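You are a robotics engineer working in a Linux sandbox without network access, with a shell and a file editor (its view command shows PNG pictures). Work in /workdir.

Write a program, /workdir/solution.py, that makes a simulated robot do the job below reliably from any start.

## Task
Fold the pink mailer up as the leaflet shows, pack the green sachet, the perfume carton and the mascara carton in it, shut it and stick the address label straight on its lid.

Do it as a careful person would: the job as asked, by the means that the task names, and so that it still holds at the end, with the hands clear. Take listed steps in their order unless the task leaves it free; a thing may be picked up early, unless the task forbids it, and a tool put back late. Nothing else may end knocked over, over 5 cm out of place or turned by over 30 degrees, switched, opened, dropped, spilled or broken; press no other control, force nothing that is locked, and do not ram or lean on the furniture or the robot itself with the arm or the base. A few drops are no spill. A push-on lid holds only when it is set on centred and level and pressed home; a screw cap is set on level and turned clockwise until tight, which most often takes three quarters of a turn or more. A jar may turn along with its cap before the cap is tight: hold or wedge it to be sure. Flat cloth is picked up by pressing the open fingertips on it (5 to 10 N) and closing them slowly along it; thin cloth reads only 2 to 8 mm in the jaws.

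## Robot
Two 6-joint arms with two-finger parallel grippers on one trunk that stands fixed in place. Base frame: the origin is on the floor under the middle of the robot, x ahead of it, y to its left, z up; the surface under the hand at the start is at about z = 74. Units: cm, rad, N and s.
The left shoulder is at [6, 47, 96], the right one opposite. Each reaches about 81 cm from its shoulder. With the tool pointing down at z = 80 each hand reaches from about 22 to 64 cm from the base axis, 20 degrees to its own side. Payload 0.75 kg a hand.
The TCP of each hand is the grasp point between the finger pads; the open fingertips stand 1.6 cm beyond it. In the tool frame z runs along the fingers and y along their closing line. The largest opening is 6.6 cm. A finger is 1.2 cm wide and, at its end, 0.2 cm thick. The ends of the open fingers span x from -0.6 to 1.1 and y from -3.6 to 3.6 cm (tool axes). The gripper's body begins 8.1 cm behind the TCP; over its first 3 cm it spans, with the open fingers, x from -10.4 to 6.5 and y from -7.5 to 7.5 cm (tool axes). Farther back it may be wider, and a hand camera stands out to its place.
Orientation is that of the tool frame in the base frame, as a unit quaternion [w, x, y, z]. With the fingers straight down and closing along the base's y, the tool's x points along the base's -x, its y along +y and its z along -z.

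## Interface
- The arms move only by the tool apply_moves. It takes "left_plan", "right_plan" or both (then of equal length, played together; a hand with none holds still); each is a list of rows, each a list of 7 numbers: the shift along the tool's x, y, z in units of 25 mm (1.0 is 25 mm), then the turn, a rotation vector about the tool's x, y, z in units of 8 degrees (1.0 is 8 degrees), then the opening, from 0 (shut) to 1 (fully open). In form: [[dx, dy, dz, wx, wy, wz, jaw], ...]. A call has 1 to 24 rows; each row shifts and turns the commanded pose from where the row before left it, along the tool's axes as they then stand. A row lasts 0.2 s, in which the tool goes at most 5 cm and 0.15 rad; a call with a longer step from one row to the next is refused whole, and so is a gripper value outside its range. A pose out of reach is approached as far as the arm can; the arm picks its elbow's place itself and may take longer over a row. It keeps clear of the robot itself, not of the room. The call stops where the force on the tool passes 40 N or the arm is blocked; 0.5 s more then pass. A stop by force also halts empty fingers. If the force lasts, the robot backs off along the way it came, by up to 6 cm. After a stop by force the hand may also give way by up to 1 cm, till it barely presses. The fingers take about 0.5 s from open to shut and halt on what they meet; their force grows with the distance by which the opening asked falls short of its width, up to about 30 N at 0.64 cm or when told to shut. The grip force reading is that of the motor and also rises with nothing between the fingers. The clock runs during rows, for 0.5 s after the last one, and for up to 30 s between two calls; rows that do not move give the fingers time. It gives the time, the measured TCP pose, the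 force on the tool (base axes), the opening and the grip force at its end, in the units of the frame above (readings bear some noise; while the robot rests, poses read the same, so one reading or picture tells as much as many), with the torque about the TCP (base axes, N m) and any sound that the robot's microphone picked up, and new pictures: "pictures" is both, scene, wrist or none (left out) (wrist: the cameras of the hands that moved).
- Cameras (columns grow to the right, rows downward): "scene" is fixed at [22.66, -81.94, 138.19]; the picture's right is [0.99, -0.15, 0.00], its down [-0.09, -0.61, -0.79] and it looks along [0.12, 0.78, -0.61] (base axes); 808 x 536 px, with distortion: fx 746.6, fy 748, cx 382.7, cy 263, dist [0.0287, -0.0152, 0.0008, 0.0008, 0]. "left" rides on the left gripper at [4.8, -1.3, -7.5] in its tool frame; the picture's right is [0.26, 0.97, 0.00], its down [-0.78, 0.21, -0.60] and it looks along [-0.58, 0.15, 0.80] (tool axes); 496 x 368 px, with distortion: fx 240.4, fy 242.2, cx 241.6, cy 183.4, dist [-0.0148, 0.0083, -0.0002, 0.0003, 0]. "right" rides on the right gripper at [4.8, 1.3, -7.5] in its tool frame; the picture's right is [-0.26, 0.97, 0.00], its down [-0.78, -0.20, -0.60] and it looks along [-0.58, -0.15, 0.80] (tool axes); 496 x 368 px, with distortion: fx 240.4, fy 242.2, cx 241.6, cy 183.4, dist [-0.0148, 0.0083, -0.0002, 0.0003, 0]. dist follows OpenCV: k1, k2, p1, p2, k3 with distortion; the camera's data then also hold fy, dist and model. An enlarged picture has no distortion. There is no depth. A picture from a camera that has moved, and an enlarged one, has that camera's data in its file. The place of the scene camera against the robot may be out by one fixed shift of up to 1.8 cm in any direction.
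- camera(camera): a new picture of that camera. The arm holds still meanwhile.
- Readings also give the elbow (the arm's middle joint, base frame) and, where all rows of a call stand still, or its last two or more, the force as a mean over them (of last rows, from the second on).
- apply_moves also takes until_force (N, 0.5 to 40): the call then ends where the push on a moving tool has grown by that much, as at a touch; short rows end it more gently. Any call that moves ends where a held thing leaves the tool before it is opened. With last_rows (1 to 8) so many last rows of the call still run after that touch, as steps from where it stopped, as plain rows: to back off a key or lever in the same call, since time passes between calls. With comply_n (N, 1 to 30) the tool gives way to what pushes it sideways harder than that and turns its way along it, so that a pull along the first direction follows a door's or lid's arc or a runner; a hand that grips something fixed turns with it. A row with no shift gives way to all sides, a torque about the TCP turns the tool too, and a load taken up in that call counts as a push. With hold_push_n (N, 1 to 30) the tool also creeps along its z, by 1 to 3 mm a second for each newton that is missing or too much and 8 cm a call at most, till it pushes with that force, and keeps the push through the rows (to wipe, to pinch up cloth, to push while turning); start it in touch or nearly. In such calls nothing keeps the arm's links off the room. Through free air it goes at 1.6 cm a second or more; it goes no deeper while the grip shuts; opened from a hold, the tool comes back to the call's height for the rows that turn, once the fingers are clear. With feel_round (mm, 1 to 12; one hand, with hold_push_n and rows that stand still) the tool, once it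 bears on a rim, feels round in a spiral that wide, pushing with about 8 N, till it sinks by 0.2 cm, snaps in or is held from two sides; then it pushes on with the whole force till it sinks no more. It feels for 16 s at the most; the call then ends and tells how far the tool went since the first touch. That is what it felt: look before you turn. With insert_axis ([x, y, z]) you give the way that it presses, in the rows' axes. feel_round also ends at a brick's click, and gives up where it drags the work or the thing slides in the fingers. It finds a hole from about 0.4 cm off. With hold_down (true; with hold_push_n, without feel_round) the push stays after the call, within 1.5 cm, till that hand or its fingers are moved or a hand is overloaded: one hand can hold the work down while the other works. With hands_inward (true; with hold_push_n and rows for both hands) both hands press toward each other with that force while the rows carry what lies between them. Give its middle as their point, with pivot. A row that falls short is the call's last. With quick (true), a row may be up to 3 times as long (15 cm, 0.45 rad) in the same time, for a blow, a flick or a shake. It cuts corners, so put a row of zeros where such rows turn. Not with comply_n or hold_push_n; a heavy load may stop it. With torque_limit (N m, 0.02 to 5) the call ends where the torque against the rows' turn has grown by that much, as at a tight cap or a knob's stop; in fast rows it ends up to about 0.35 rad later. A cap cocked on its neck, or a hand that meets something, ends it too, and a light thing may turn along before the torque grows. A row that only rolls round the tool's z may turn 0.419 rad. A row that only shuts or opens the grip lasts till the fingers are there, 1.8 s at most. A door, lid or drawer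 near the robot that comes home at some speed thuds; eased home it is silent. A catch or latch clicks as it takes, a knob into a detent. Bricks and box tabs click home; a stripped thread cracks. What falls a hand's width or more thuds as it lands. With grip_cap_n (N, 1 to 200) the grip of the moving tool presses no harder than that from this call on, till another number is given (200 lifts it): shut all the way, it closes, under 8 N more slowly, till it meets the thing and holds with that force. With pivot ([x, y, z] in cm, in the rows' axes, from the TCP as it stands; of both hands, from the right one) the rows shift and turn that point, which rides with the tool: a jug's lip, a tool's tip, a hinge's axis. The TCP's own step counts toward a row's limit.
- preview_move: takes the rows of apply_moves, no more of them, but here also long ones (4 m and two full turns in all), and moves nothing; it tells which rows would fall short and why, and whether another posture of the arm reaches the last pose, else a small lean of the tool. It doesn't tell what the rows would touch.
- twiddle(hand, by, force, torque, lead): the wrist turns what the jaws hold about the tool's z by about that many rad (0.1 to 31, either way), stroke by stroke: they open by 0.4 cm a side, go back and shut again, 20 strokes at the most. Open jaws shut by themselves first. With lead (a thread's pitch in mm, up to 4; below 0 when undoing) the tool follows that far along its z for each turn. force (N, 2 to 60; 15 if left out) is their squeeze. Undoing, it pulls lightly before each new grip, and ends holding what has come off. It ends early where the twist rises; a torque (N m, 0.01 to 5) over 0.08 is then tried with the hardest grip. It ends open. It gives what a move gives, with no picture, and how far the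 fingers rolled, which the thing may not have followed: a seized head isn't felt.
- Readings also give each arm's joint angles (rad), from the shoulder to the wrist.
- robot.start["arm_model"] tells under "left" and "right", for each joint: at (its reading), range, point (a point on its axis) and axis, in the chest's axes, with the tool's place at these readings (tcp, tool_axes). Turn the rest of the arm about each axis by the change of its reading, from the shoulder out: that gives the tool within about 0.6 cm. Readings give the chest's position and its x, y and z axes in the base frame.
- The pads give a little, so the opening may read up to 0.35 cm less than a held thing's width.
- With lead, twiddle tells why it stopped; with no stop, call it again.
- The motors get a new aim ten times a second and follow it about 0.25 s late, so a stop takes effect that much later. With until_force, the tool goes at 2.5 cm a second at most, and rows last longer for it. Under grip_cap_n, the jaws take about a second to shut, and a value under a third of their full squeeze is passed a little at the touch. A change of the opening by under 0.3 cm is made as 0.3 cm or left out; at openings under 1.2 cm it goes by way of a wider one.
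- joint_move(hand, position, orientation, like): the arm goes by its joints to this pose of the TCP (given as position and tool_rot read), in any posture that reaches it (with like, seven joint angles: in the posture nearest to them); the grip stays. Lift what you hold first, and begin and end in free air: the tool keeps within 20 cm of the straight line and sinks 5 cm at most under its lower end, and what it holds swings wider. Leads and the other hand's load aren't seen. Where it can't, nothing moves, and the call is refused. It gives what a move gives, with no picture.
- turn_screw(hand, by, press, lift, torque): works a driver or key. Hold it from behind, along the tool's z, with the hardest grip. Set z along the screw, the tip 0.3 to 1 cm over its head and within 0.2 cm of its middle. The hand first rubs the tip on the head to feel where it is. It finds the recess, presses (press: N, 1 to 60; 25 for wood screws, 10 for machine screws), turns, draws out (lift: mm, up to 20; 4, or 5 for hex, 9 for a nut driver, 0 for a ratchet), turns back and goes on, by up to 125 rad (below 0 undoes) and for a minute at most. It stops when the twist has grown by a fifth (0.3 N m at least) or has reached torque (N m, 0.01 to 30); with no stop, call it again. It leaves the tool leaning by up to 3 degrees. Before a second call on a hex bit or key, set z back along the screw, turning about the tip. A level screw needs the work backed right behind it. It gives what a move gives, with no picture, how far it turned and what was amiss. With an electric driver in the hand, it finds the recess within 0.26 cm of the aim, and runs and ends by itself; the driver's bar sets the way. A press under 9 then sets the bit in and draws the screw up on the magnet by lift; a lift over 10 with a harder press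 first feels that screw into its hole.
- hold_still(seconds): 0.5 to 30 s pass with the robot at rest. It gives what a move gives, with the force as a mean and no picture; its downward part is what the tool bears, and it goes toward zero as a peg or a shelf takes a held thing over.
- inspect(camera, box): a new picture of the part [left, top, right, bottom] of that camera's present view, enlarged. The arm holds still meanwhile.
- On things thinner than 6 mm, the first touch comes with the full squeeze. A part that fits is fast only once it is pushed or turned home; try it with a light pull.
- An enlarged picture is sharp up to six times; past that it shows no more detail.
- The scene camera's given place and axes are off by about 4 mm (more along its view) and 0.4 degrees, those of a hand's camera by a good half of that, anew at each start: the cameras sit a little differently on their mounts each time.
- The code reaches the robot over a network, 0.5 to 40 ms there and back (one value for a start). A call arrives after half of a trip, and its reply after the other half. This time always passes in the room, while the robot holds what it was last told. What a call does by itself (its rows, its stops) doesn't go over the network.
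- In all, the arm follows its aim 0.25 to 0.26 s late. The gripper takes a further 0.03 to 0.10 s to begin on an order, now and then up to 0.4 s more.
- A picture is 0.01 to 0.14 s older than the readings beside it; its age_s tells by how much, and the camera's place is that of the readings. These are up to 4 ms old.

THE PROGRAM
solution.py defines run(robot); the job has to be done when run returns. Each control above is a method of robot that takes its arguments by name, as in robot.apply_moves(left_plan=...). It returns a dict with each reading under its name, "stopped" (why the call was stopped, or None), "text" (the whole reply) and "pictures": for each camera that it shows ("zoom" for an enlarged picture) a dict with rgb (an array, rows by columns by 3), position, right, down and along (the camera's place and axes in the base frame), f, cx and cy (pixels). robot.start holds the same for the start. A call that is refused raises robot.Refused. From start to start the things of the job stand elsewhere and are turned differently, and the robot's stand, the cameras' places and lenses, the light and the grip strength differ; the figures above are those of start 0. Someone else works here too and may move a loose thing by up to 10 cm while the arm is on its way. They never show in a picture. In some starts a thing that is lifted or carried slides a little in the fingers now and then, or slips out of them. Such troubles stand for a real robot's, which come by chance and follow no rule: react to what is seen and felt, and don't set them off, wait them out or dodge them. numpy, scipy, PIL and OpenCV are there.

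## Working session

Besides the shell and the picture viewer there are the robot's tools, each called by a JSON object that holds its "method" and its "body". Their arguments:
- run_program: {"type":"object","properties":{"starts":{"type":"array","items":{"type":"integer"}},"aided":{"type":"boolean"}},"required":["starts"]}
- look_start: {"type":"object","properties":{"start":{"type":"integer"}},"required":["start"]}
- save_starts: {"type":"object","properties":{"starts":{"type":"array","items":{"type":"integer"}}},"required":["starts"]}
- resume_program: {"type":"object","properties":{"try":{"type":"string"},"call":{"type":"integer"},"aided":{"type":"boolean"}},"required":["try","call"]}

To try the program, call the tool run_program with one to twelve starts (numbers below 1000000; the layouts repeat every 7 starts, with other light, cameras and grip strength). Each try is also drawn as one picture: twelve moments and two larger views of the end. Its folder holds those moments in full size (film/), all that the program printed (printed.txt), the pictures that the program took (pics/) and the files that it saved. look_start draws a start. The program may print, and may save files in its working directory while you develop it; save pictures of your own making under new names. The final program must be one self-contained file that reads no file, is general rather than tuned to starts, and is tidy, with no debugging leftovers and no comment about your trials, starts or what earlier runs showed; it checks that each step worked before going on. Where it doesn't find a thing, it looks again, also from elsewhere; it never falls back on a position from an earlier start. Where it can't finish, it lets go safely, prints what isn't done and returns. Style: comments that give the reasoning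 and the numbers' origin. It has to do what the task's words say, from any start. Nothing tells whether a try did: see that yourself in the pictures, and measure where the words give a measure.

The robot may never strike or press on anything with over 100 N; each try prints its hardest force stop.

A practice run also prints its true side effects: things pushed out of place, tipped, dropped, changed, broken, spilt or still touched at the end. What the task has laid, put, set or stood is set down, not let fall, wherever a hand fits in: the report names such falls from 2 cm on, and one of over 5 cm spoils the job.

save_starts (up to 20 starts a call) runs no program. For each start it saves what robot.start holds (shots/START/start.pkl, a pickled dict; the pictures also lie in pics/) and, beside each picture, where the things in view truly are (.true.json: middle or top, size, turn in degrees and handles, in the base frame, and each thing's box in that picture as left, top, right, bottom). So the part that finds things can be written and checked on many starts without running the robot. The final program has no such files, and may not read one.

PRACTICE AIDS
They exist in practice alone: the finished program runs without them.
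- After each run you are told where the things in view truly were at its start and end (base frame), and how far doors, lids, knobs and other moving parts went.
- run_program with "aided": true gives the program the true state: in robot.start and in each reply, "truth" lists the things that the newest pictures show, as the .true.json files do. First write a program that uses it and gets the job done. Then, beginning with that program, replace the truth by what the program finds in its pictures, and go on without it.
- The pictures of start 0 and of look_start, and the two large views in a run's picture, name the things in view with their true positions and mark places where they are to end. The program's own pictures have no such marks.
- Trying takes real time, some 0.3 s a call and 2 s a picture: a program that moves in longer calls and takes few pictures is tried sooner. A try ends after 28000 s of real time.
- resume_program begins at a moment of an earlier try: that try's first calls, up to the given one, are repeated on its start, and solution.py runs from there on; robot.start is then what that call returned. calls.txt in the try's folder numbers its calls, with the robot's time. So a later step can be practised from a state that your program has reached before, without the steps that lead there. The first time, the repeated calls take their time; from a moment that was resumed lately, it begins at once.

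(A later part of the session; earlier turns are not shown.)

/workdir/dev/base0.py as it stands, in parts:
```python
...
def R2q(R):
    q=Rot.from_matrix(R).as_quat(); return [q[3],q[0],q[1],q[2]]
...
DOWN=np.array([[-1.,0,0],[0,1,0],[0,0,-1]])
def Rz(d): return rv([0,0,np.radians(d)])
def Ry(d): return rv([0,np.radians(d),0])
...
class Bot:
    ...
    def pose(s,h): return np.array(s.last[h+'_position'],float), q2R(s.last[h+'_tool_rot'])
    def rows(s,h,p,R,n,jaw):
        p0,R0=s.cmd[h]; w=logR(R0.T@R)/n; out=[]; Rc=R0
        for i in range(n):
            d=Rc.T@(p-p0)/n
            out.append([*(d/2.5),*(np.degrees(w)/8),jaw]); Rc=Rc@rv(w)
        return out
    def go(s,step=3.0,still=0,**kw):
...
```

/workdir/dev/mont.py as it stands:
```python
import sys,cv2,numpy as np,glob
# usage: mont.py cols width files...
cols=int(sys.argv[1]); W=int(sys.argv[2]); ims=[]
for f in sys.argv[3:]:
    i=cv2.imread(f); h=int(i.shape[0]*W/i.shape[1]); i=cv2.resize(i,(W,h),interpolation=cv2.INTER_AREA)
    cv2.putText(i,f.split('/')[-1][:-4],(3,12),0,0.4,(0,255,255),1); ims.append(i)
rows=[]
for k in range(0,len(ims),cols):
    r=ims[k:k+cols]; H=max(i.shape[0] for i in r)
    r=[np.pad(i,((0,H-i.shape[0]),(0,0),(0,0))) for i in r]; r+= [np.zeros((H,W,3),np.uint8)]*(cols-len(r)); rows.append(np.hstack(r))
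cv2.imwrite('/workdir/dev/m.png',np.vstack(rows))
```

```bash
cd /workdir; cat >> dev/base0.py <<'EOF'
SH={'left':np.array([6.,47,96]),'right':np.array([6.,-47,96])}
SG={'left':-1,'right':1}
def rz(a): c,s=np.cos(a),np.sin(a); return np.array([[c,-s,0],[s,c,0],[0,0,1]])
def ry(a): c,s=np.cos(a),np.sin(a); return np.array([[c,0,s],[0,1,0],[-s,0,c]])
def fk(h,q):
    s=SG[h]; R=rz(s*q[0])@ry(q[1]); e=SH[h]+R@[5.96,0,30]; R=R@ry(q[3]); w=e+R@[0,0,30]
    R=R@rz(s*q[4])@ry(q[5])@rz(s*q[6]); return w+R@[0,0,19.97],R,e,w
def ik(h,p,R):
    s=SG[h]; w=np.array(p)-19.97*R[:,2]-SH[h]; a=np.arctan2(w[1],w[0]); r=np.hypot(w[0],w[1]); d=np.linalg.norm(w)
    L1=np.hypot(5.96,30); b=np.arctan2(5.96,30)
    c=(d*d-L1*L1-900)/(60*L1)
    if abs(c)>1: return None
    e=np.arccos(c); q2=np.arctan2(r,w[2])-np.arctan2(30*np.sin(e),L1+30*np.cos(e))-b; q4=e+b
    M=(rz(a)@ry(q2+q4)).T@R
    q6=np.arccos(np.clip(M[2,2],-1,1)); q5=np.arctan2(M[1,2],M[0,2]); q7=np.arctan2(M[2,1],-M[2,0])
    return np.array([s*a,q2,0,q4,s*q5,q6,s*q7])
def tool(az,tilt,roll=0):
    "fingers lean by tilt from straight down toward azimuth az; roll 0: camera on the lower (near) side"
    return Rz(az)@Ry(-tilt)@DOWN@Rz(roll)
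EOF
cat > /tmp/t.py <<'EOF'
import sys; sys.path.insert(0,'/workdir/dev')
from base0 import *
d=pickle.load(open('/workdir/shots/0/start.pkl','rb'))
for h in ('left','right'):
    p,R,e,w=fk(h,d[h+'_joint angles']); print(p,d[h+'_position'],e,d[h+'_elbow'],R2q(R),ik(h,p,R))
print(tool(-60,30))
EOF
python3 /tmp/t.py
cat dev/base0.py > solution.py; cat >> solution.py <<'EOF'
def run(robot):
    b=Bot(robot)
    b.go(left=([30,30,105],DOWN),right=([30,-45,105],DOWN))
    b.go(left=([35,60,105],DOWN),right=([25,-75,105],DOWN))
    robot.camera(camera='scene')
    c=robot.start['pictures']['scene']
    def pr(p):
        d=np.array(p)-c['position']; z=d@c['along']; return np.array([c['cx']+c['f']*(d@c['right'])/z,c['cy']+c['f']*(d@c['down'])/z])
    def zoom(p,w):
        u=pr(p); robot.inspect(camera='scene',box=[int(u[0]-w),int(u[1]-w*0.66),int(u[0]+w),int(u[1]+w*0.66)])
    zoom([42,0,74],240)
    for p in ([28,12,74],[28,-12,74],[38,14,74],[38,-14,74],[52,8,74],[52,-8,74],[60,0,74],[27,0,74]): zoom(p,85)
    b.go(right=([32,-45,105],DOWN))
    for roll in (0,45,90):
      for jaw in (1.0,0.0):
        b.go(right=([42,-12,92],tool(100,45,roll),jaw),still=3)
        zoom([42,-18,97],150)
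EOF
```

```text
[35.23  0.7  98.71] [35.19, 0.69, 98.76] [ 19.87  25.06 112.19] [19.79, 25.11, 112.21] [np.float64(-0.00737867290187099), np.float64(0.0037277065703804745), np.float64(0.9999181136874243), np.float64(0.009768587907965993)] [1.01 0.82 0.   0.54 0.   1.81 1.  ]
[ 34.19 -28.85 101.68] [34.17, -28.85, 101.66] [  9.59 -44.69 126.29] [9.6, -44.69, 126.31] [np.float64(-0.008166784539210574), np.float64(-0.0014999288171254677), np.float64(0.9999517947857705), np.float64(-0.005240414921566027)] [ 0.57 -0.06  0.    1.78 -0.    1.44  0.57]
[[-0.43  0.87  0.25]
 [ 0.75  0.5  -0.43]
 [-0.5   0.   -0.87]]
```

{"method": "run_program", "body": {"starts": [3]}}

```text
start 3: the program ran to its end; ended at 23 s after 25 calls; force stops 0; side effects: none; picture: runs/004_start3/film.png
truly, at the start (base frame, cm): pink mailer middle [35.9, -0.2, 74.1], turned -84.0 degrees; green sachet middle [50.6, -35.1, 78.4], turned -103.0 degrees; pink mailer inside top [36.3, -0.2, 74.3], turned -84.0 degrees; perfume carton middle [43.3, -33.5, 77.2], turned -100.0 degrees; mascara carton middle [36.0, -31.8, 77.2], turned -94.0 degrees; address label middle [39.7, 38.1, 81.5], turned -116.0 degrees; pink mailer right inner wall middle [37.8, -19.5, 74.1], turned to 0.0 degrees (shut 90.0, open 0.0); pink mailer right wall top middle [37.5, -16.1, 74.1], turned to 0.0 degrees (shut 90.0, open 0.0); pink mailer right outer wall middle [37.1, -12.6, 74.1], turned to -0.0 degrees (shut 90.0, open 0.0); pink mailer right front ear middle [28.4, -12.5, 74.1], turned to -0.0 degrees (shut 90.0, open 0.0); sample block middle [42.8, -33.3, 75.2], turned -103.0 degrees; pink mailer left outer wall middle [34.7, 12.2, 74.1], turned to -0.0 degrees (shut 90.0,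 open 0.0); pink mailer right back ear middle [45.7, -10.8, 74.1], turned to 0.0 degrees (shut 90.0, open 0.0); pink mailer left wall top middle [34.3, 15.7, 74.1], turned to 0.0 degrees (shut 90.0, open 0.0); pink mailer left front ear middle [26.1, 10.4, 74.1], turned to -0.0 degrees (shut 90.0, open 0.0); pink mailer left back ear middle [43.4, 12.1, 74.1], turned to 0.0 degrees (shut 90.0, open 0.0)
truly, at the end (base frame, cm): pink mailer middle [35.9, -0.2, 74.1], turned -84.0 degrees; green sachet middle [50.6, -35.1, 78.4], turned -103.0 degrees; pink mailer inside top [36.3, -0.2, 74.3], turned -84.0 degrees; perfume carton middle [43.3, -33.5, 77.2], turned -100.0 degrees; mascara carton middle [36.0, -31.8, 77.2], turned -94.0 degrees; address label middle [39.7, 38.1, 81.5], turned -116.0 degrees; pink mailer right back ear middle [45.7, -10.8, 74.1], turned to 0.0 degrees (shut 90.0, open 0.0); pink mailer right outer wall middle [37.1, -12.6, 74.1], turned to -0.0 degrees (shut 90.0, open 0.0); pink mailer right wall top middle [37.5, -16.1, 74.1], turned to 0.0 degrees (shut 90.0, open 0.0); pink mailer right inner wall middle [37.8, -19.5, 74.1], turned to 0.0 degrees (shut 90.0, open 0.0); pink mailer right lid wing middle [54.3, -8.9, 74.1], turned to 0.0 degrees (shut 90.0, open 0.0); pink mailer back wall middle [44.7, 0.7, 74.1], turned to -0.0 degrees (shut 90.0, open 0.0); pink mailer right front ear middle [28.4, -12.5, 74.1], turned to -0.0 degrees (shut 90.0, open 0.0); pink mailer lid middle [53.3, 1.5, 74.1], turned to -0.0 degrees (shut 90.0, open 0.0); pink mailer front wall middle [27.2, -1.1, 74.1], turned to 0.0 degrees (shut 90.0, open 0.0); sample block middle [42.8, -33.3, 75.2], turned -103.0 degrees
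truly, parts that move: pink mailer right inner wall turns from 90 (shut) to 0 (open) degrees: 0 at the start, 0 to 0 on the way, 0 at the end; pink mailer right wall top turns from 90 (shut) to 0 (open) degrees: 0 at the start, 0 to 0 on the way, 0 at the end; pink mailer right outer wall turns from 90 (shut) to 0 (open) degrees: -0 at the start, -0 to -0 on the way, -0 at the end; pink mailer right front ear turns from 90 (shut) to 0 (open) degrees: -0 at the start, -0 to -0 on the way, -0 at the end; pink mailer left outer wall turns from 90 (shut) to 0 (open) degrees: -0 at the start, -0 to -0 on the way, -0 at the end; pink mailer right back ear turns from 90 (shut) to 0 (open) degrees: 0 at the start, 0 to 0 on the way, 0 at the end; pink mailer left wall top turns from 90 (shut) to 0 (open) degrees: 0 at the start, 0 to 0 on the way, 0 at the end; pink mailer left front ear turns from 90 (shut) to 0 (open) degrees: -0 at the start, -0 to -0 on the way, -0 at the end
left t 2.4 at [ 30.06  29.86 104.95] err [ 0.06 -0.14 -0.05] rot [-0.34 -0.11  0.  ] F [4.0, -2.7, 1.5] w 6.6
right t 2.4 at [ 30.09 -44.85 104.98] err [ 0.09  0.15 -0.02] rot [ 0.69 -0.11 -0.34] F [3.7, 0.0, 1.9] w 6.6
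left t 5.1 at [ 34.54  59.82 104.34] err [-0.46 -0.18 -0.66] rot [-1.49  0.34  0.11] F [-4.3, -2.6, -2.4] w 6.6
right t 5.1 at [ 24.85 -74.57 104.13] err [-0.15  0.43 -0.87] rot [ 1.83 -0.34 -0.23] F [-2.3, 3.3, -2.0] w 6.6
right t 8.4 at [ 31.6  -45.06 104.91] err [-0.4  -0.06 -0.09] rot [0.92 0.23 0.  ] F [-4.0, -0.7, -2.9] w 6.6
right t 12.3 at [ 42.   -12.26  92.07] err [ 0.   -0.26  0.07] rot [-0.23  0.27 -0.31] F [-6.4, -2.4, 1.0] w 6.6
right t 14.1 at [ 42.05 -12.25  92.06] err [ 0.05 -0.25  0.06] rot [-0.13 -0.01 -0.26] F [-4.8, -3.7, -0.1] w 0.0
right t 16.5 at [ 42.11 -12.15  92.13] err [ 0.11 -0.15  0.13] rot [ 0.15 -0.34  0.03] F [-1.3, -1.9, 1.3] w 6.55
right t 18.3 at [ 42.12 -12.14  92.13] err [ 0.12 -0.14  0.13] rot [ 0.15 -0.34  0.03] F [-2.9, -1.9, 1.1] w 0.0
right t 20.7 at [ 42.08 -12.13  92.15] err [ 0.08 -0.13  0.15] rot [ 0.12 -0.2   0.1 ] F [-1.4, -1.3, 1.0] w 6.6
right t 22.5 at [ 42.04 -12.11  92.14] err [ 0.04 -0.11  0.14] rot [ 0.12 -0.24  0.2 ] F [-4.9, -3.0, 0.5] w 0.0
```

```bash
cd /workdir; P=runs/004_start3/pics; ls $P | grep png | tr '\n' ' '; python3 dev/mont.py 3 600 $P/004_zoom.png $P/015_zoom.png $P/017_zoom.png $P/021_zoom.png $P/023_zoom.png $P/025_zoom.png
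```

```text
000_left.png 000_right.png 000_scene.png 004_scene.png 005_zoom.png 006_zoom.png 007_zoom.png 008_zoom.png 009_zoom.png 010_zoom.png 011_zoom.png 012_zoom.png 013_zoom.png 017_zoom.png 019_zoom.png 021_zoom.png 024_zoom.png 026_zoom.png 028_zoom.png [ WARN:0@0.012] global loadsave.cpp:275 findDecoder imread_('runs/004_start3/pics/004_zoom.png'): can't open/read file: check file path/integrity
Traceback (most recent call last):
  File "/workdir/dev/mont.py", line 5, in <module>
    i=cv2.imread(f); h=int(i.shape[0]*W/i.shape[1]); i=cv2.resize(i,(W,h),interpolation=cv2.INTER_AREA)
                           ^^^^^^^
AttributeError: 'NoneType' object has no attribute 'shape'
```

View /workdir/dev/m.png

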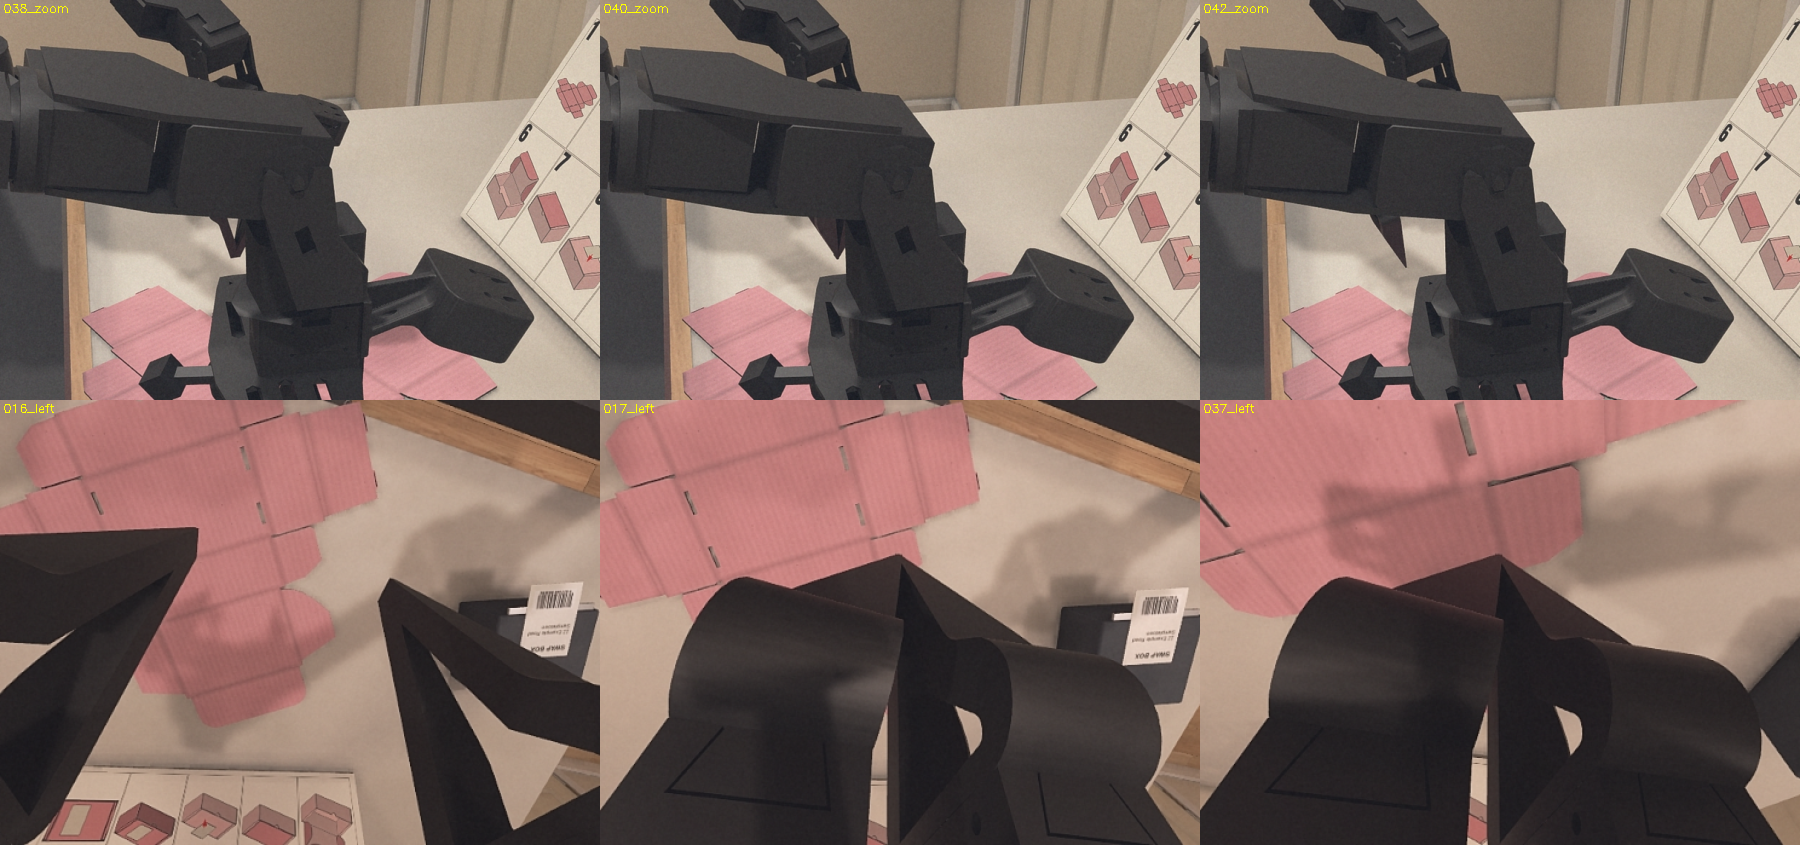

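```bash
cd /workdir; P=runs/004_start3/pics; python3 dev/mont.py 3 540 $P/005_zoom.png $P/017_zoom.png $P/019_zoom.png $P/021_zoom.png $P/026_zoom.png $P/028_zoom.png
```

```text
(no output)
```

View /workdir/dev/m.png

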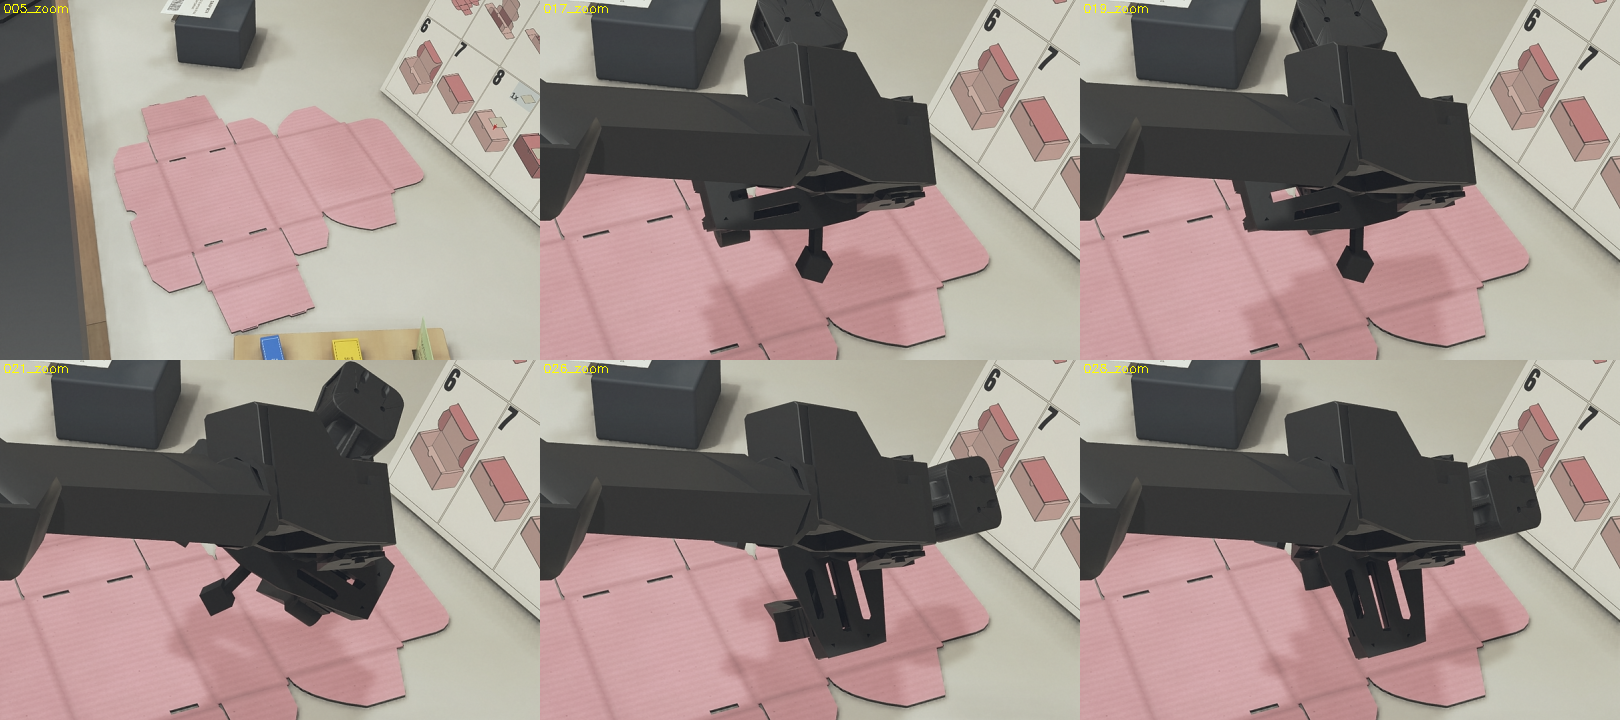

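```bash
cd /workdir; cat > /tmp/t.py <<'EOF'
import cv2,json,numpy as np
P='runs/004_start3/pics/'
S=40; U0,U1,V0,V1=-14,31,-25,25
yaw=np.radians(5.75); o=np.array([35.9,-0.2,74.3]); eu=np.array([np.cos(yaw),np.sin(yaw),0]); ev=np.array([-np.sin(yaw),np.cos(yaw),0])
uu,vv=np.meshgrid(np.arange(U0,U1,1/S),np.arange(V1,V0,-1/S))
X=o+uu[...,None]*eu+vv[...,None]*ev
acc=np.zeros(uu.shape+(3,));W=np.zeros(uu.shape)
for k in range(5,14):
    c=json.load(open(P+f'{k:03d}_zoom.json')); im=cv2.imread(P+f'{k:03d}_zoom.png')
    d=X-c['position']; z=d@c['along']; x=c['cx']+c['f']*(d@c['right'])/z; y=c['cy']+c['f']*(d@c['down'])/z
    w=np.clip(np.minimum(np.minimum(x,im.shape[1]-1-x),np.minimum(y,im.shape[0]-1-y)),0,50)*(0.01 if k==5 else 1)
    acc+=cv2.remap(im,x.astype('f4'),y.astype('f4'),cv2.INTER_CUBIC)*w[...,None];W+=w
im=(acc/np.maximum(W,1e-6)[...,None]).astype('u1')
cv2.imwrite('dev/rect.png',im)
g=im.copy()
for u in range(U0,U1):
    x=(u-U0)*S; cv2.line(g,(x,0),(x,g.shape[0]),(255,0,0) if u%5==0 else (200,160,160),1); cv2.putText(g,str(u),(x+2,1000+12),0,0.45,(0,0,0),1)
for v in range(V0,V1):
    y=(V1-v)*S; cv2.line(g,(0,y),(g.shape[1],y),(255,0,0) if v%5==0 else (200,160,160),1); cv2.putText(g,str(v),(2,y-2),0,0.45,(0,0,0),1)
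g=cv2.addWeighted(g,0.5,im,0.5,0)
cv2.imwrite('dev/m.png',g[980:])
lab=cv2.cvtColor(cv2.GaussianBlur(im,(0,0),1.5),cv2.COLOR_BGR2LAB); m=(lab[...,1]>138).astype('u1')
cs,_=cv2.findContours(m,cv2.RETR_LIST,cv2.CHAIN_APPROX_NONE)
for c in cs:
    if cv2.contourArea(c)>200 and cv2.contourArea(c)<3000 or cv2.contourArea(c)>1e5:
        a=cv2.approxPolyDP(c,3.5,True)[:,0]; print([(round(float(x/S+U0),2),round(float(V1-y/S),2)) for x,y in a])
EOF
python3 /tmp/t.py
```

```text
[(-0.07, -9.15), (-0.05, -8.8), (0.12, -8.7), (2.35, -8.8), (2.23, -9.27), (0.35, -9.27)]
[(-5.93, -8.83), (-5.8, -8.65), (-3.57, -8.67), (-3.5, -8.8), (-3.62, -9.23), (-5.85, -9.2)]
[(0.03, 8.5), (0.12, 8.6), (2.35, 8.57), (2.43, 8.2), (2.15, 8.05), (0.12, 8.07)]
[(-5.85, 8.57), (-5.75, 8.68), (-3.55, 8.65), (-3.45, 8.25), (-3.57, 8.12), (-5.78, 8.15)]
[(-5.45, 22.45), (-5.7, 22.18), (-6.6, 22.18), (-6.67, 22.05), (-6.97, 15.75), (-7.08, 15.43), (-7.4, 15.35), (-7.4, 8.8), (-7.58, 8.73), (-7.67, 8.9), (-7.65, 13.6), (-8.03, 13.97), (-11.7, 14.03), (-13.12, 11.5), (-13.3, 8.98), (-13.53, 8.62), (-13.53, 0.98), (-13.0, 0.8), (-12.65, 0.45), (-12.47, -0.32), (-12.62, -0.8), (-13.03, -1.18), (-13.5, -1.3), (-13.57, -9.33), (-13.35, -9.55), (-13.2, -11.88), (-11.8, -14.38), (-8.15, -14.42), (-7.75, -14.05), (-7.72, -9.55), (-7.53, -9.45), (-7.4, -9.85), (-7.5, -10.3), (-7.55, -16.02), (-7.1, -16.17), (-6.83, -22.52), (-5.95, -22.58), (-5.6, -22.85), (-4.0, -22.73), (-3.93, -22.9), (-3.65, -22.6), (-0.03, -22.62), (0.25, -22.92), (0.32, -22.75), (1.82, -22.75), (1.95, -22.92), (2.23, -22.62), (3.12, -22.6), (3.45, -16.25), (3.77, -16.17), (3.88, -15.98), (3.9, -10.27), (3.8, -9.73), (3.9, -9.55), (4.12, -9.62), (4.12, -14.15), (4.5, -14.52), (8.0, -14.58), (8.25, -14.48), (9.55, -12.12), (9.73, -9.77), (10.0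, -9.5), (10.02, -8.98), (10.18, -8.8), (10.32, -8.88), (10.43, -9.5), (10.77, -10.33), (11.38, -11.23), (12.35, -12.23), (13.85, -13.38), (14.93, -14.0), (18.1, -14.02), (18.25, -13.9), (19.95, -9.17), (20.12, -8.95), (20.7, -8.9), (20.9, -8.27), (24.27, -8.25), (25.05, -8.1), (25.73, -7.62), (26.17, -6.93), (26.35, -6.02), (26.42, 4.9), (26.1, 6.02), (25.75, 6.5), (25.12, 6.93), (23.98, 7.12), (21.05, 7.1), (20.9, 7.23), (20.83, 7.62), (20.23, 7.68), (18.33, 13.03), (14.95, 13.05), (13.68, 12.25), (12.48, 11.32), (11.52, 10.38), (10.82, 9.32), (10.4, 7.85), (10.23, 7.73), (10.12, 8.43), (9.85, 8.62), (9.7, 11.25), (8.35, 13.72), (4.7, 13.82), (4.25, 13.3), (4.2, 8.68), (3.98, 8.6), (3.88, 9.1), (4.0, 9.57), (4.02, 15.18), (3.6, 15.4), (3.35, 22.0), (2.4, 22.07), (2.15, 22.35), (0.4, 22.35), (0.18, 22.1), (-3.47, 22.15), (-3.72, 22.43), (-5.25, 22.35)]
```

View /workdir/dev/m.png

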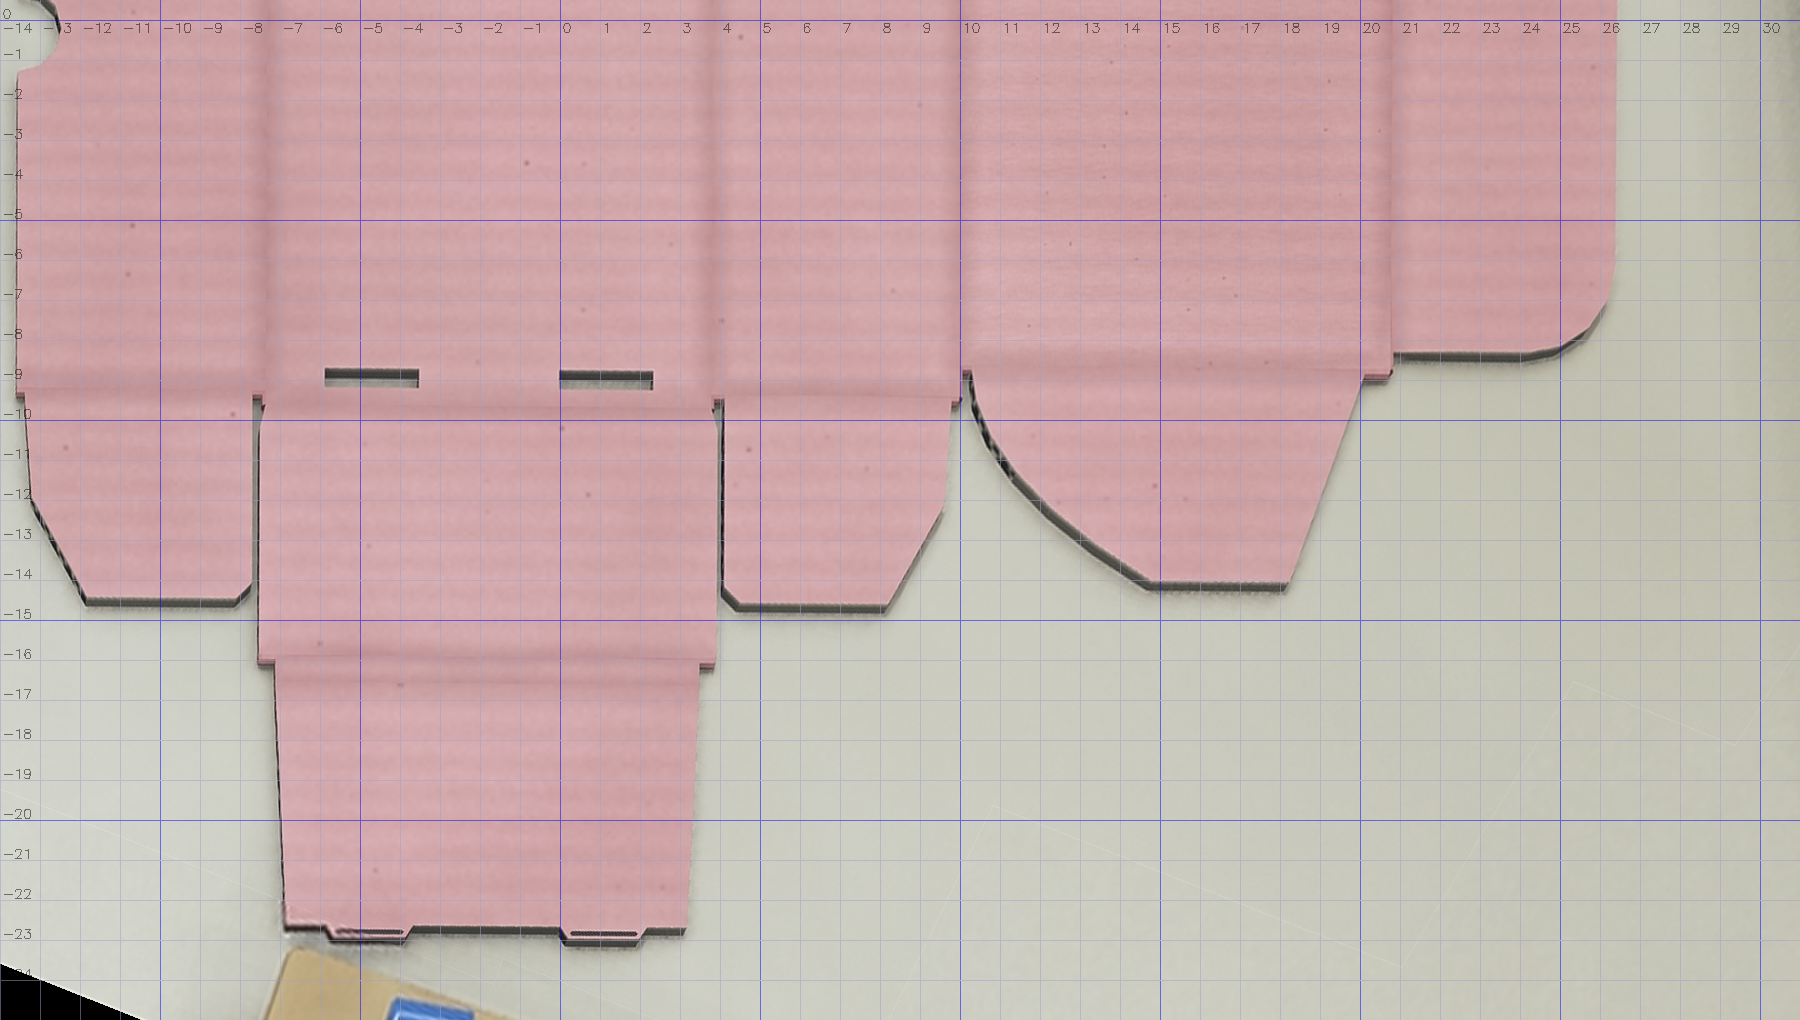

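```bash
cd /workdir; cat > /tmp/t.py <<'EOF'
import json,numpy as np,collections,pickle,cv2
np.set_printoptions(precision=2,suppress=True)
acc=collections.defaultdict(list)
for i in range(14):
    seen={}
    for c in ['scene','left','right']:
        for t in json.load(open(f'shots/{i}/pics/000_{c}.true.json'))['things']: seen[t['name']]=t
    m=seen['pink mailer']; o=np.array(m['centre'][:2])
    ys=[(np.arctan2(*(np.array(t['centre'][:2])-o)[::-1])-{'lid':0,'left inner wall':np.pi/2,'right inner wall':-np.pi/2,'left wall top':np.pi/2,'right wall top':-np.pi/2}[n[12:]]) for n,t in seen.items() if n[12:] in('lid','left inner wall','right inner wall','left wall top','right wall top')]
    a=np.mean(ys); R=np.array([[np.cos(a),np.sin(a)],[-np.sin(a),np.cos(a)]])
    for n,t in seen.items():
        if 'moves' in t:
            f=lambda p:(R@(np.array(p[:2])-o))*[1,-1 if 'right' in n else 1]
            acc[n[12:].replace('left ','').replace('right ','')].append(np.r_[f(t['pivot']),f(t['centre'])])
for n,v in acc.items(): print(n,len(v),np.mean(v,0))
# top views
out=[]
for i in range(7):
    d=pickle.load(open(f'shots/{i}/start.pkl','rb')); c=d['pictures']['scene']
    S=4; xx,yy=np.meshgrid(np.arange(-5,95,1/S),np.arange(60,-60,-1/S)); X=np.dstack([xx,yy,74+0*xx])-c['position']
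    z=X@c['along']; x=X@c['right']/z; y=X@c['down']/z; r2=x*x+y*y; k=1+c['dist'][0]*r2+c['dist'][1]*r2*r2
    im=cv2.remap(c['rgb'][...,::-1].copy(),(c['cx']+c['f']*x*k).astype('f4'),(c['cy']+c['fy']*y*k).astype('f4'),1)
    for g in range(0,95,10): cv2.line(im,((g+5)*S,0),((g+5)*S,480),(0,255,255),1)
    for g in range(-60,60,20): cv2.line(im,(0,(60-g)*S),(400,(60-g)*S),(0,255,255),1)
    out.append(im)
out.append(0*im)
cv2.imwrite('dev/m.png',np.vstack([np.hstack(out[:4]),np.hstack(out[4:])]))
def plane(i,a,b):
    c=pickle.load(open(f'shots/{i}/start.pkl','rb'))['pictures']['scene']
    r=lambda u:c['along']+c['right']*(u[0]-c['cx'])/c['f']+c['down']*(u[1]-c['cy'])/c['fy']
    n=np.cross(r(a),r(b)); return n,n@c['position']
for z in (74,80,83.3):
  print(z,[round((lambda n,d:(d-n[2]*z)/n[0])(*plane(*a)),1) for a in [(0,(253,47),(262,536)),(1,(329,178),(210,536)),(2,(650,235),(258,505)),(5,(556,62),(455,500))]])
EOF
python3 /tmp/t.py
```

```text
back wall 11 [ 5.66 -0.02  8.81 -0.01]
back ear 17 [ 8.88  8.98  8.69 11.5 ]
outer wall 23 [-0.    9.31 -0.   12.49]
wall top 20 [ 0.01 15.64 -0.   15.98]
front wall 11 [-5.66 -0.02 -8.79 -0.02]
front ear 21 [-8.87  8.98 -8.66 11.5 ]
lid 3 [11.97  0.02 17.47  0.02]
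inner wall 17 [ 0.   16.33 -0.   19.44]
lid wing 7 [17.28  8.18 17.49 10.5 ]
74 [np.float64(17.4), np.float64(18.4), np.float64(11.6), np.float64(19.2)]
80 [np.float64(18.0), np.float64(20.4), np.float64(7.6), np.float64(19.1)]
83.3 [np.float64(18.3), np.float64(21.5), np.float64(5.5), np.float64(19.0)]
```

View /workdir/dev/m.png

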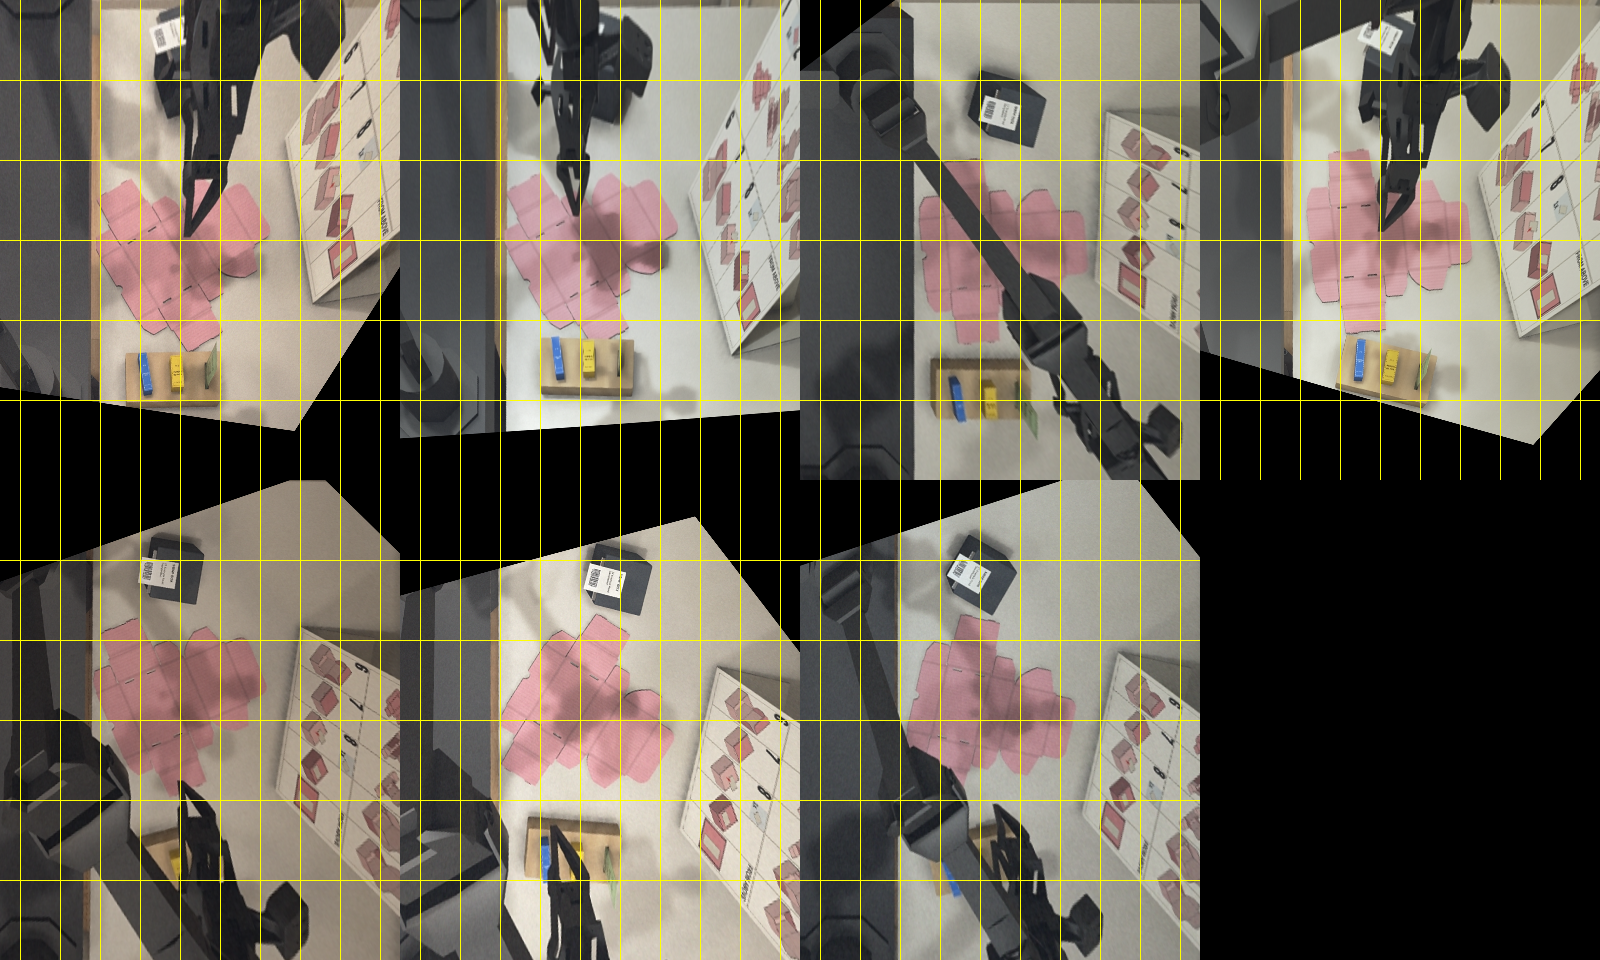

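```bash
cd /workdir; cat dev/base0.py > solution.py; cat >> solution.py <<'EOF'
def run(robot):
    b=Bot(robot)
    b.go(left=([30,30,105],DOWN),right=([30,-45,105],DOWN))
    b.go(right=([25,-75,105],DOWN))
    c=robot.start['pictures']['scene']
    def pr(p):
        d=np.array(p)-c['position']; z=d@c['along']; return np.array([c['cx']+c['f']*(d@c['right'])/z,c['cy']+c['f']*(d@c['down'])/z])
    def zoom(p,w):
        u=pr(p); return robot.inspect(camera='scene',box=[int(u[0]-w),int(u[1]-w*0.66),int(u[0]+w),int(u[1]+w*0.66)])
    p=np.array([45,10,92.]); v=c['position']-p; v/=np.linalg.norm(v)
    z=np.array([1,0,-0.5]); z=z-v*(z@v); z/=np.linalg.norm(z)
    out=[]
    for R in (np.c_[np.cross(v,z),v,z],np.c_[-v,np.cross(z,-v),z]):
      print(ik('left',p,R))
      for jaw in (1.0,0.0):
        b.go(left=(p,R,jaw),still=3)
        out.append((zoom(p-8*z,150)['pictures']['zoom'],b.pose('left')))
        out.append((zoom(p-3*z,70)['pictures']['zoom'],b.pose('left')))
    pickle.dump(out,open('g.pkl','wb'))
    b.go(left=([32,20,95],DOWN,1.0))
    def prev(p,R):
        p0,R0=b.cmd['left']
        t=robot.preview_move(left_plan=[[float(a) for a in r] for r in b.rows('left',np.array(p,float),R,20,1.0)])['text']
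        print(p,t)
    for z in (76,80,84,88):
        prev([12,20,z],DOWN)
    b.go(left=([32,20,77],DOWN,1.0))
    prev([12,20,77],DOWN)
    prev([22,20,77],tool(0,40))
EOF
```

```text
(no output)
```

{"method": "run_program", "body": {"starts": [3]}}

```text
start 3: the program ran to its end; ended at 24 s after 23 calls; force stops 0; side effects: none; picture: runs/005_start3/film.png
truly, at the start (base frame, cm): pink mailer middle [35.9, -0.2, 74.1], turned -84.0 degrees; green sachet middle [50.6, -35.1, 78.4], turned -103.0 degrees; pink mailer inside top [36.3, -0.2, 74.3], turned -84.0 degrees; perfume carton middle [43.3, -33.5, 77.2], turned -100.0 degrees; mascara carton middle [36.0, -31.8, 77.2], turned -94.0 degrees; address label middle [39.7, 38.1, 81.5], turned -116.0 degrees; pink mailer right inner wall middle [37.8, -19.5, 74.1], turned to 0.0 degrees (shut 90.0, open 0.0); pink mailer right wall top middle [37.5, -16.1, 74.1], turned to 0.0 degrees (shut 90.0, open 0.0); pink mailer right outer wall middle [37.1, -12.6, 74.1], turned to -0.0 degrees (shut 90.0, open 0.0); pink mailer right front ear middle [28.4, -12.5, 74.1], turned to -0.0 degrees (shut 90.0, open 0.0); sample block middle [42.8, -33.3, 75.2], turned -103.0 degrees; pink mailer left outer wall middle [34.7, 12.2, 74.1], turned to -0.0 degrees (shut 90.0, open 0.0); pink mailer right back ear middle [45.7, -10.8, 74.1], turned to 0.0 degrees (shut 90.0, open 0.0); pink mailer left wall top middle [34.3, 15.7, 74.1], turned to 0.0 degrees (shut 90.0, open 0.0); pink mailer left front ear middle [26.1, 10.4, 74.1], turned to -0.0 degrees (shut 90.0, open 0.0); pink mailer left back ear middle [43.4, 12.1, 74.1], turned to 0.0 degrees (shut 90.0, open 0.0)
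truly, at the end (base frame, cm): pink mailer middle [35.9, -0.2, 74.1], turned -84.0 degrees; green sachet middle [50.6, -35.1, 78.4], turned -103.0 degrees; pink mailer inside top [36.3, -0.2, 74.3], turned -84.0 degrees; perfume carton middle [43.3, -33.5, 77.2], turned -100.0 degrees; mascara carton middle [36.0, -31.8, 77.2], turned -94.0 degrees; address label middle [39.7, 38.1, 81.5], turned -116.0 degrees; pink mailer left inner wall middle [34.0, 19.1, 74.1], turned to 0.0 degrees (shut 90.0, open 0.0); pink mailer left wall top middle [34.3, 15.7, 74.1], turned to 0.0 degrees (shut 90.0, open 0.0); pink mailer left outer wall middle [34.7, 12.2, 74.1], turned to -0.0 degrees (shut 90.0, open 0.0); pink mailer left front ear middle [26.1, 10.4, 74.1], turned to -0.0 degrees (shut 90.0, open 0.0); pink mailer left back ear middle [43.4, 12.1, 74.1], turned to 0.0 degrees (shut 90.0, open 0.0); label feeder middle [43.4, 36.3, 77.7], turned -116.0 degrees; pink mailer front wall middle [27.2, -1.1, 74.1], turned to 0.0 degrees (shut 90.0, open 0.0); pink mailer left lid wing middle [52.3, 12.0, 74.1], turned to 0.0 degrees (shut 90.0, open 0.0); pink mailer back wall middle [44.7, 0.7, 74.1], turned to -0.0 degrees (shut 90.0, open 0.0); pink mailer lid middle [53.3, 1.5, 74.1], turned to -0.0 degrees (shut 90.0, open 0.0)
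truly, parts that move: pink mailer right inner wall turns from 90 (shut) to 0 (open) degrees: 0 at the start, 0 to 0 on the way, 0 at the end; pink mailer right wall top turns from 90 (shut) to 0 (open) degrees: 0 at the start, 0 to 0 on the way, 0 at the end; pink mailer right outer wall turns from 90 (shut) to 0 (open) degrees: -0 at the start, -0 to -0 on the way, -0 at the end; pink mailer right front ear turns from 90 (shut) to 0 (open) degrees: -0 at the start, -0 to -0 on the way, -0 at the end; pink mailer left outer wall turns from 90 (shut) to 0 (open) degrees: -0 at the start, -0 to -0 on the way, -0 at the end; pink mailer right back ear turns from 90 (shut) to 0 (open) degrees: 0 at the start, 0 to 0 on the way, 0 at the end; pink mailer left wall top turns from 90 (shut) to 0 (open) degrees: 0 at the start, 0 to 0 on the way, 0 at the end; pink mailer left front ear turns from 90 (shut) to 0 (open) degrees: -0 at the start, -0 to -0 on the way, -0 at the end
left t 2.4 at [ 30.06  29.88 104.92] err [ 0.06 -0.12 -0.08] rot [-0.34  0.    0.  ] F [4.1, -2.6, 1.5] w 6.6
right t 2.4 at [ 30.11 -44.81 105.  ] err [0.11 0.19 0.  ] rot [ 0.46 -0.11 -0.34] F [3.5, 0.0, 1.7] w 6.6
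right t 5.1 at [ 24.8  -74.6  104.15] err [-0.2   0.4  -0.85] rot [ 1.49 -0.23 -0.34] F [-2.1, 3.5, -1.9] w 6.6
[ 0.94  0.43  0.    2.05 -2.36  0.77  0.09]
left t 11.2 at [44.82  9.72 92.55] err [-0.18 -0.28  0.55] rot [-0.27 -0.35 -0.34] F [-0.5, 0.0, 2.2] w 6.6
left t 13.1 at [44.84  9.82 92.38] err [-0.16 -0.18  0.38] rot [-0.37 -0.13 -0.2 ] F [-0.9, 0.6, 1.3] w 0.0
[ 0.94  0.43  0.    2.05 -2.36  0.77  1.66]
left t 16.7 at [44.85  9.83 92.25] err [-0.15 -0.17  0.25] rot [ 0.25 -0.03 -0.22] F [-1.7, 1.0, 0.4] w 6.55
left t 18.6 at [44.84  9.73 92.39] err [-0.16 -0.27  0.39] rot [-0.28 -0.3  -0.49] F [-0.7, 1.1, 2.6] w 0.0
left t 22.0 at [31.88 20.   94.62] err [-0.12  0.   -0.38] rot [ 0.34  0.11 -0.23] F [1.3, -2.7, -1.6] w 6.6
[12, 20, 76] left hand would fall short: row 14, 15, 16, 17, 18, 19, 20 (row 14: the arm would meet the robot's body; short by 1.0 cm and 0.0 rad; no clear posture reaches the last pose from here)
[12, 20, 80] left hand would fall short: row 14, 15, 16, 17, 18, 19, 20 (row 14: the arm would meet the robot's body; short by 0.3 cm and 0.0 rad; no clear posture reaches the last pose from here)
[12, 20, 84] left hand would fall short: row 19, 20 (row 19: the arm would meet the robot's body; short by 0.7 cm and 0.0 rad; no clear posture reaches the last pose from here)
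[12, 20, 88] every row is in reach
left t 23.9 at [32.26 19.5  77.67] err [ 0.26 -0.5   0.67] rot [-0.8  -0.46  0.23] F [0.6, -1.0, 2.2] w 6.6
[12, 20, 77] left hand would fall short: row 13, 14, 15, 16, 17, 18, 19, 20 (row 13: the arm would meet the robot's body; short by 1.0 cm and 0.0 rad; no clear posture reaches the last pose from here)
[22, 20, 77] left hand would fall short: row 12, 13, 14, 15, 16, 17, 18, 19, 20 (row 12: the arm would meet the robot's body; short by 0.5 cm and 0.035 rad; no clear posture reaches the last pose from here)
```

```bash
cd /workdir; cat > /tmp/t.py <<'EOF'
import pickle,cv2,numpy as np
o=pickle.load(open('runs/005_start3/g.pkl','rb'))
S=30; res=[]
for k in (0,2,4,6):
    c,(p,R)=o[k]
    a=R[:,0] if k<4 else R[:,1]
    zz,aa=np.meshgrid(np.arange(-22,5,1/S),np.arange(-13,10,1/S) if k<4 else np.arange(-9,9,1/S))
    X=p+np.array([-1.8,-0.3,0])+zz[...,None]*R[:,2]+aa[...,None]*a-c['position']
    z=X@c['along']; im=cv2.remap(c['rgb'][...,::-1].copy(),(c['cx']+c['f']*(X@c['right'])/z).astype('f4'),(c['cy']+c['f']*(X@c['down'])/z).astype('f4'),2)
    im=(255*(im/255)**0.5).astype('u1'); g=im.copy(); a0=aa[0,0]
    for u in range(-22,5): cv2.line(g,((u+22)*S,0),((u+22)*S,999),(0,0,255) if u%5==0 else (255,200,0),1); cv2.putText(g,str(u),((u+22)*S+1,12),0,0.35,(0,0,255),1)
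    for v in range(-13,10): y=int((v-a0)*S); cv2.line(g,(0,y),(999,y),(0,0,255) if v%5==0 else (255,200,0),1); cv2.putText(g,str(v),(1,y-2),0,0.35,(0,0,255),1)
    res.append(cv2.addWeighted(g,.4,im,.6,0))
cv2.imwrite('dev/m.png',np.vstack([np.hstack(res[:2]),np.hstack(res[2:])]))
EOF
python3 /tmp/t.py
```

```text
(no output)
```

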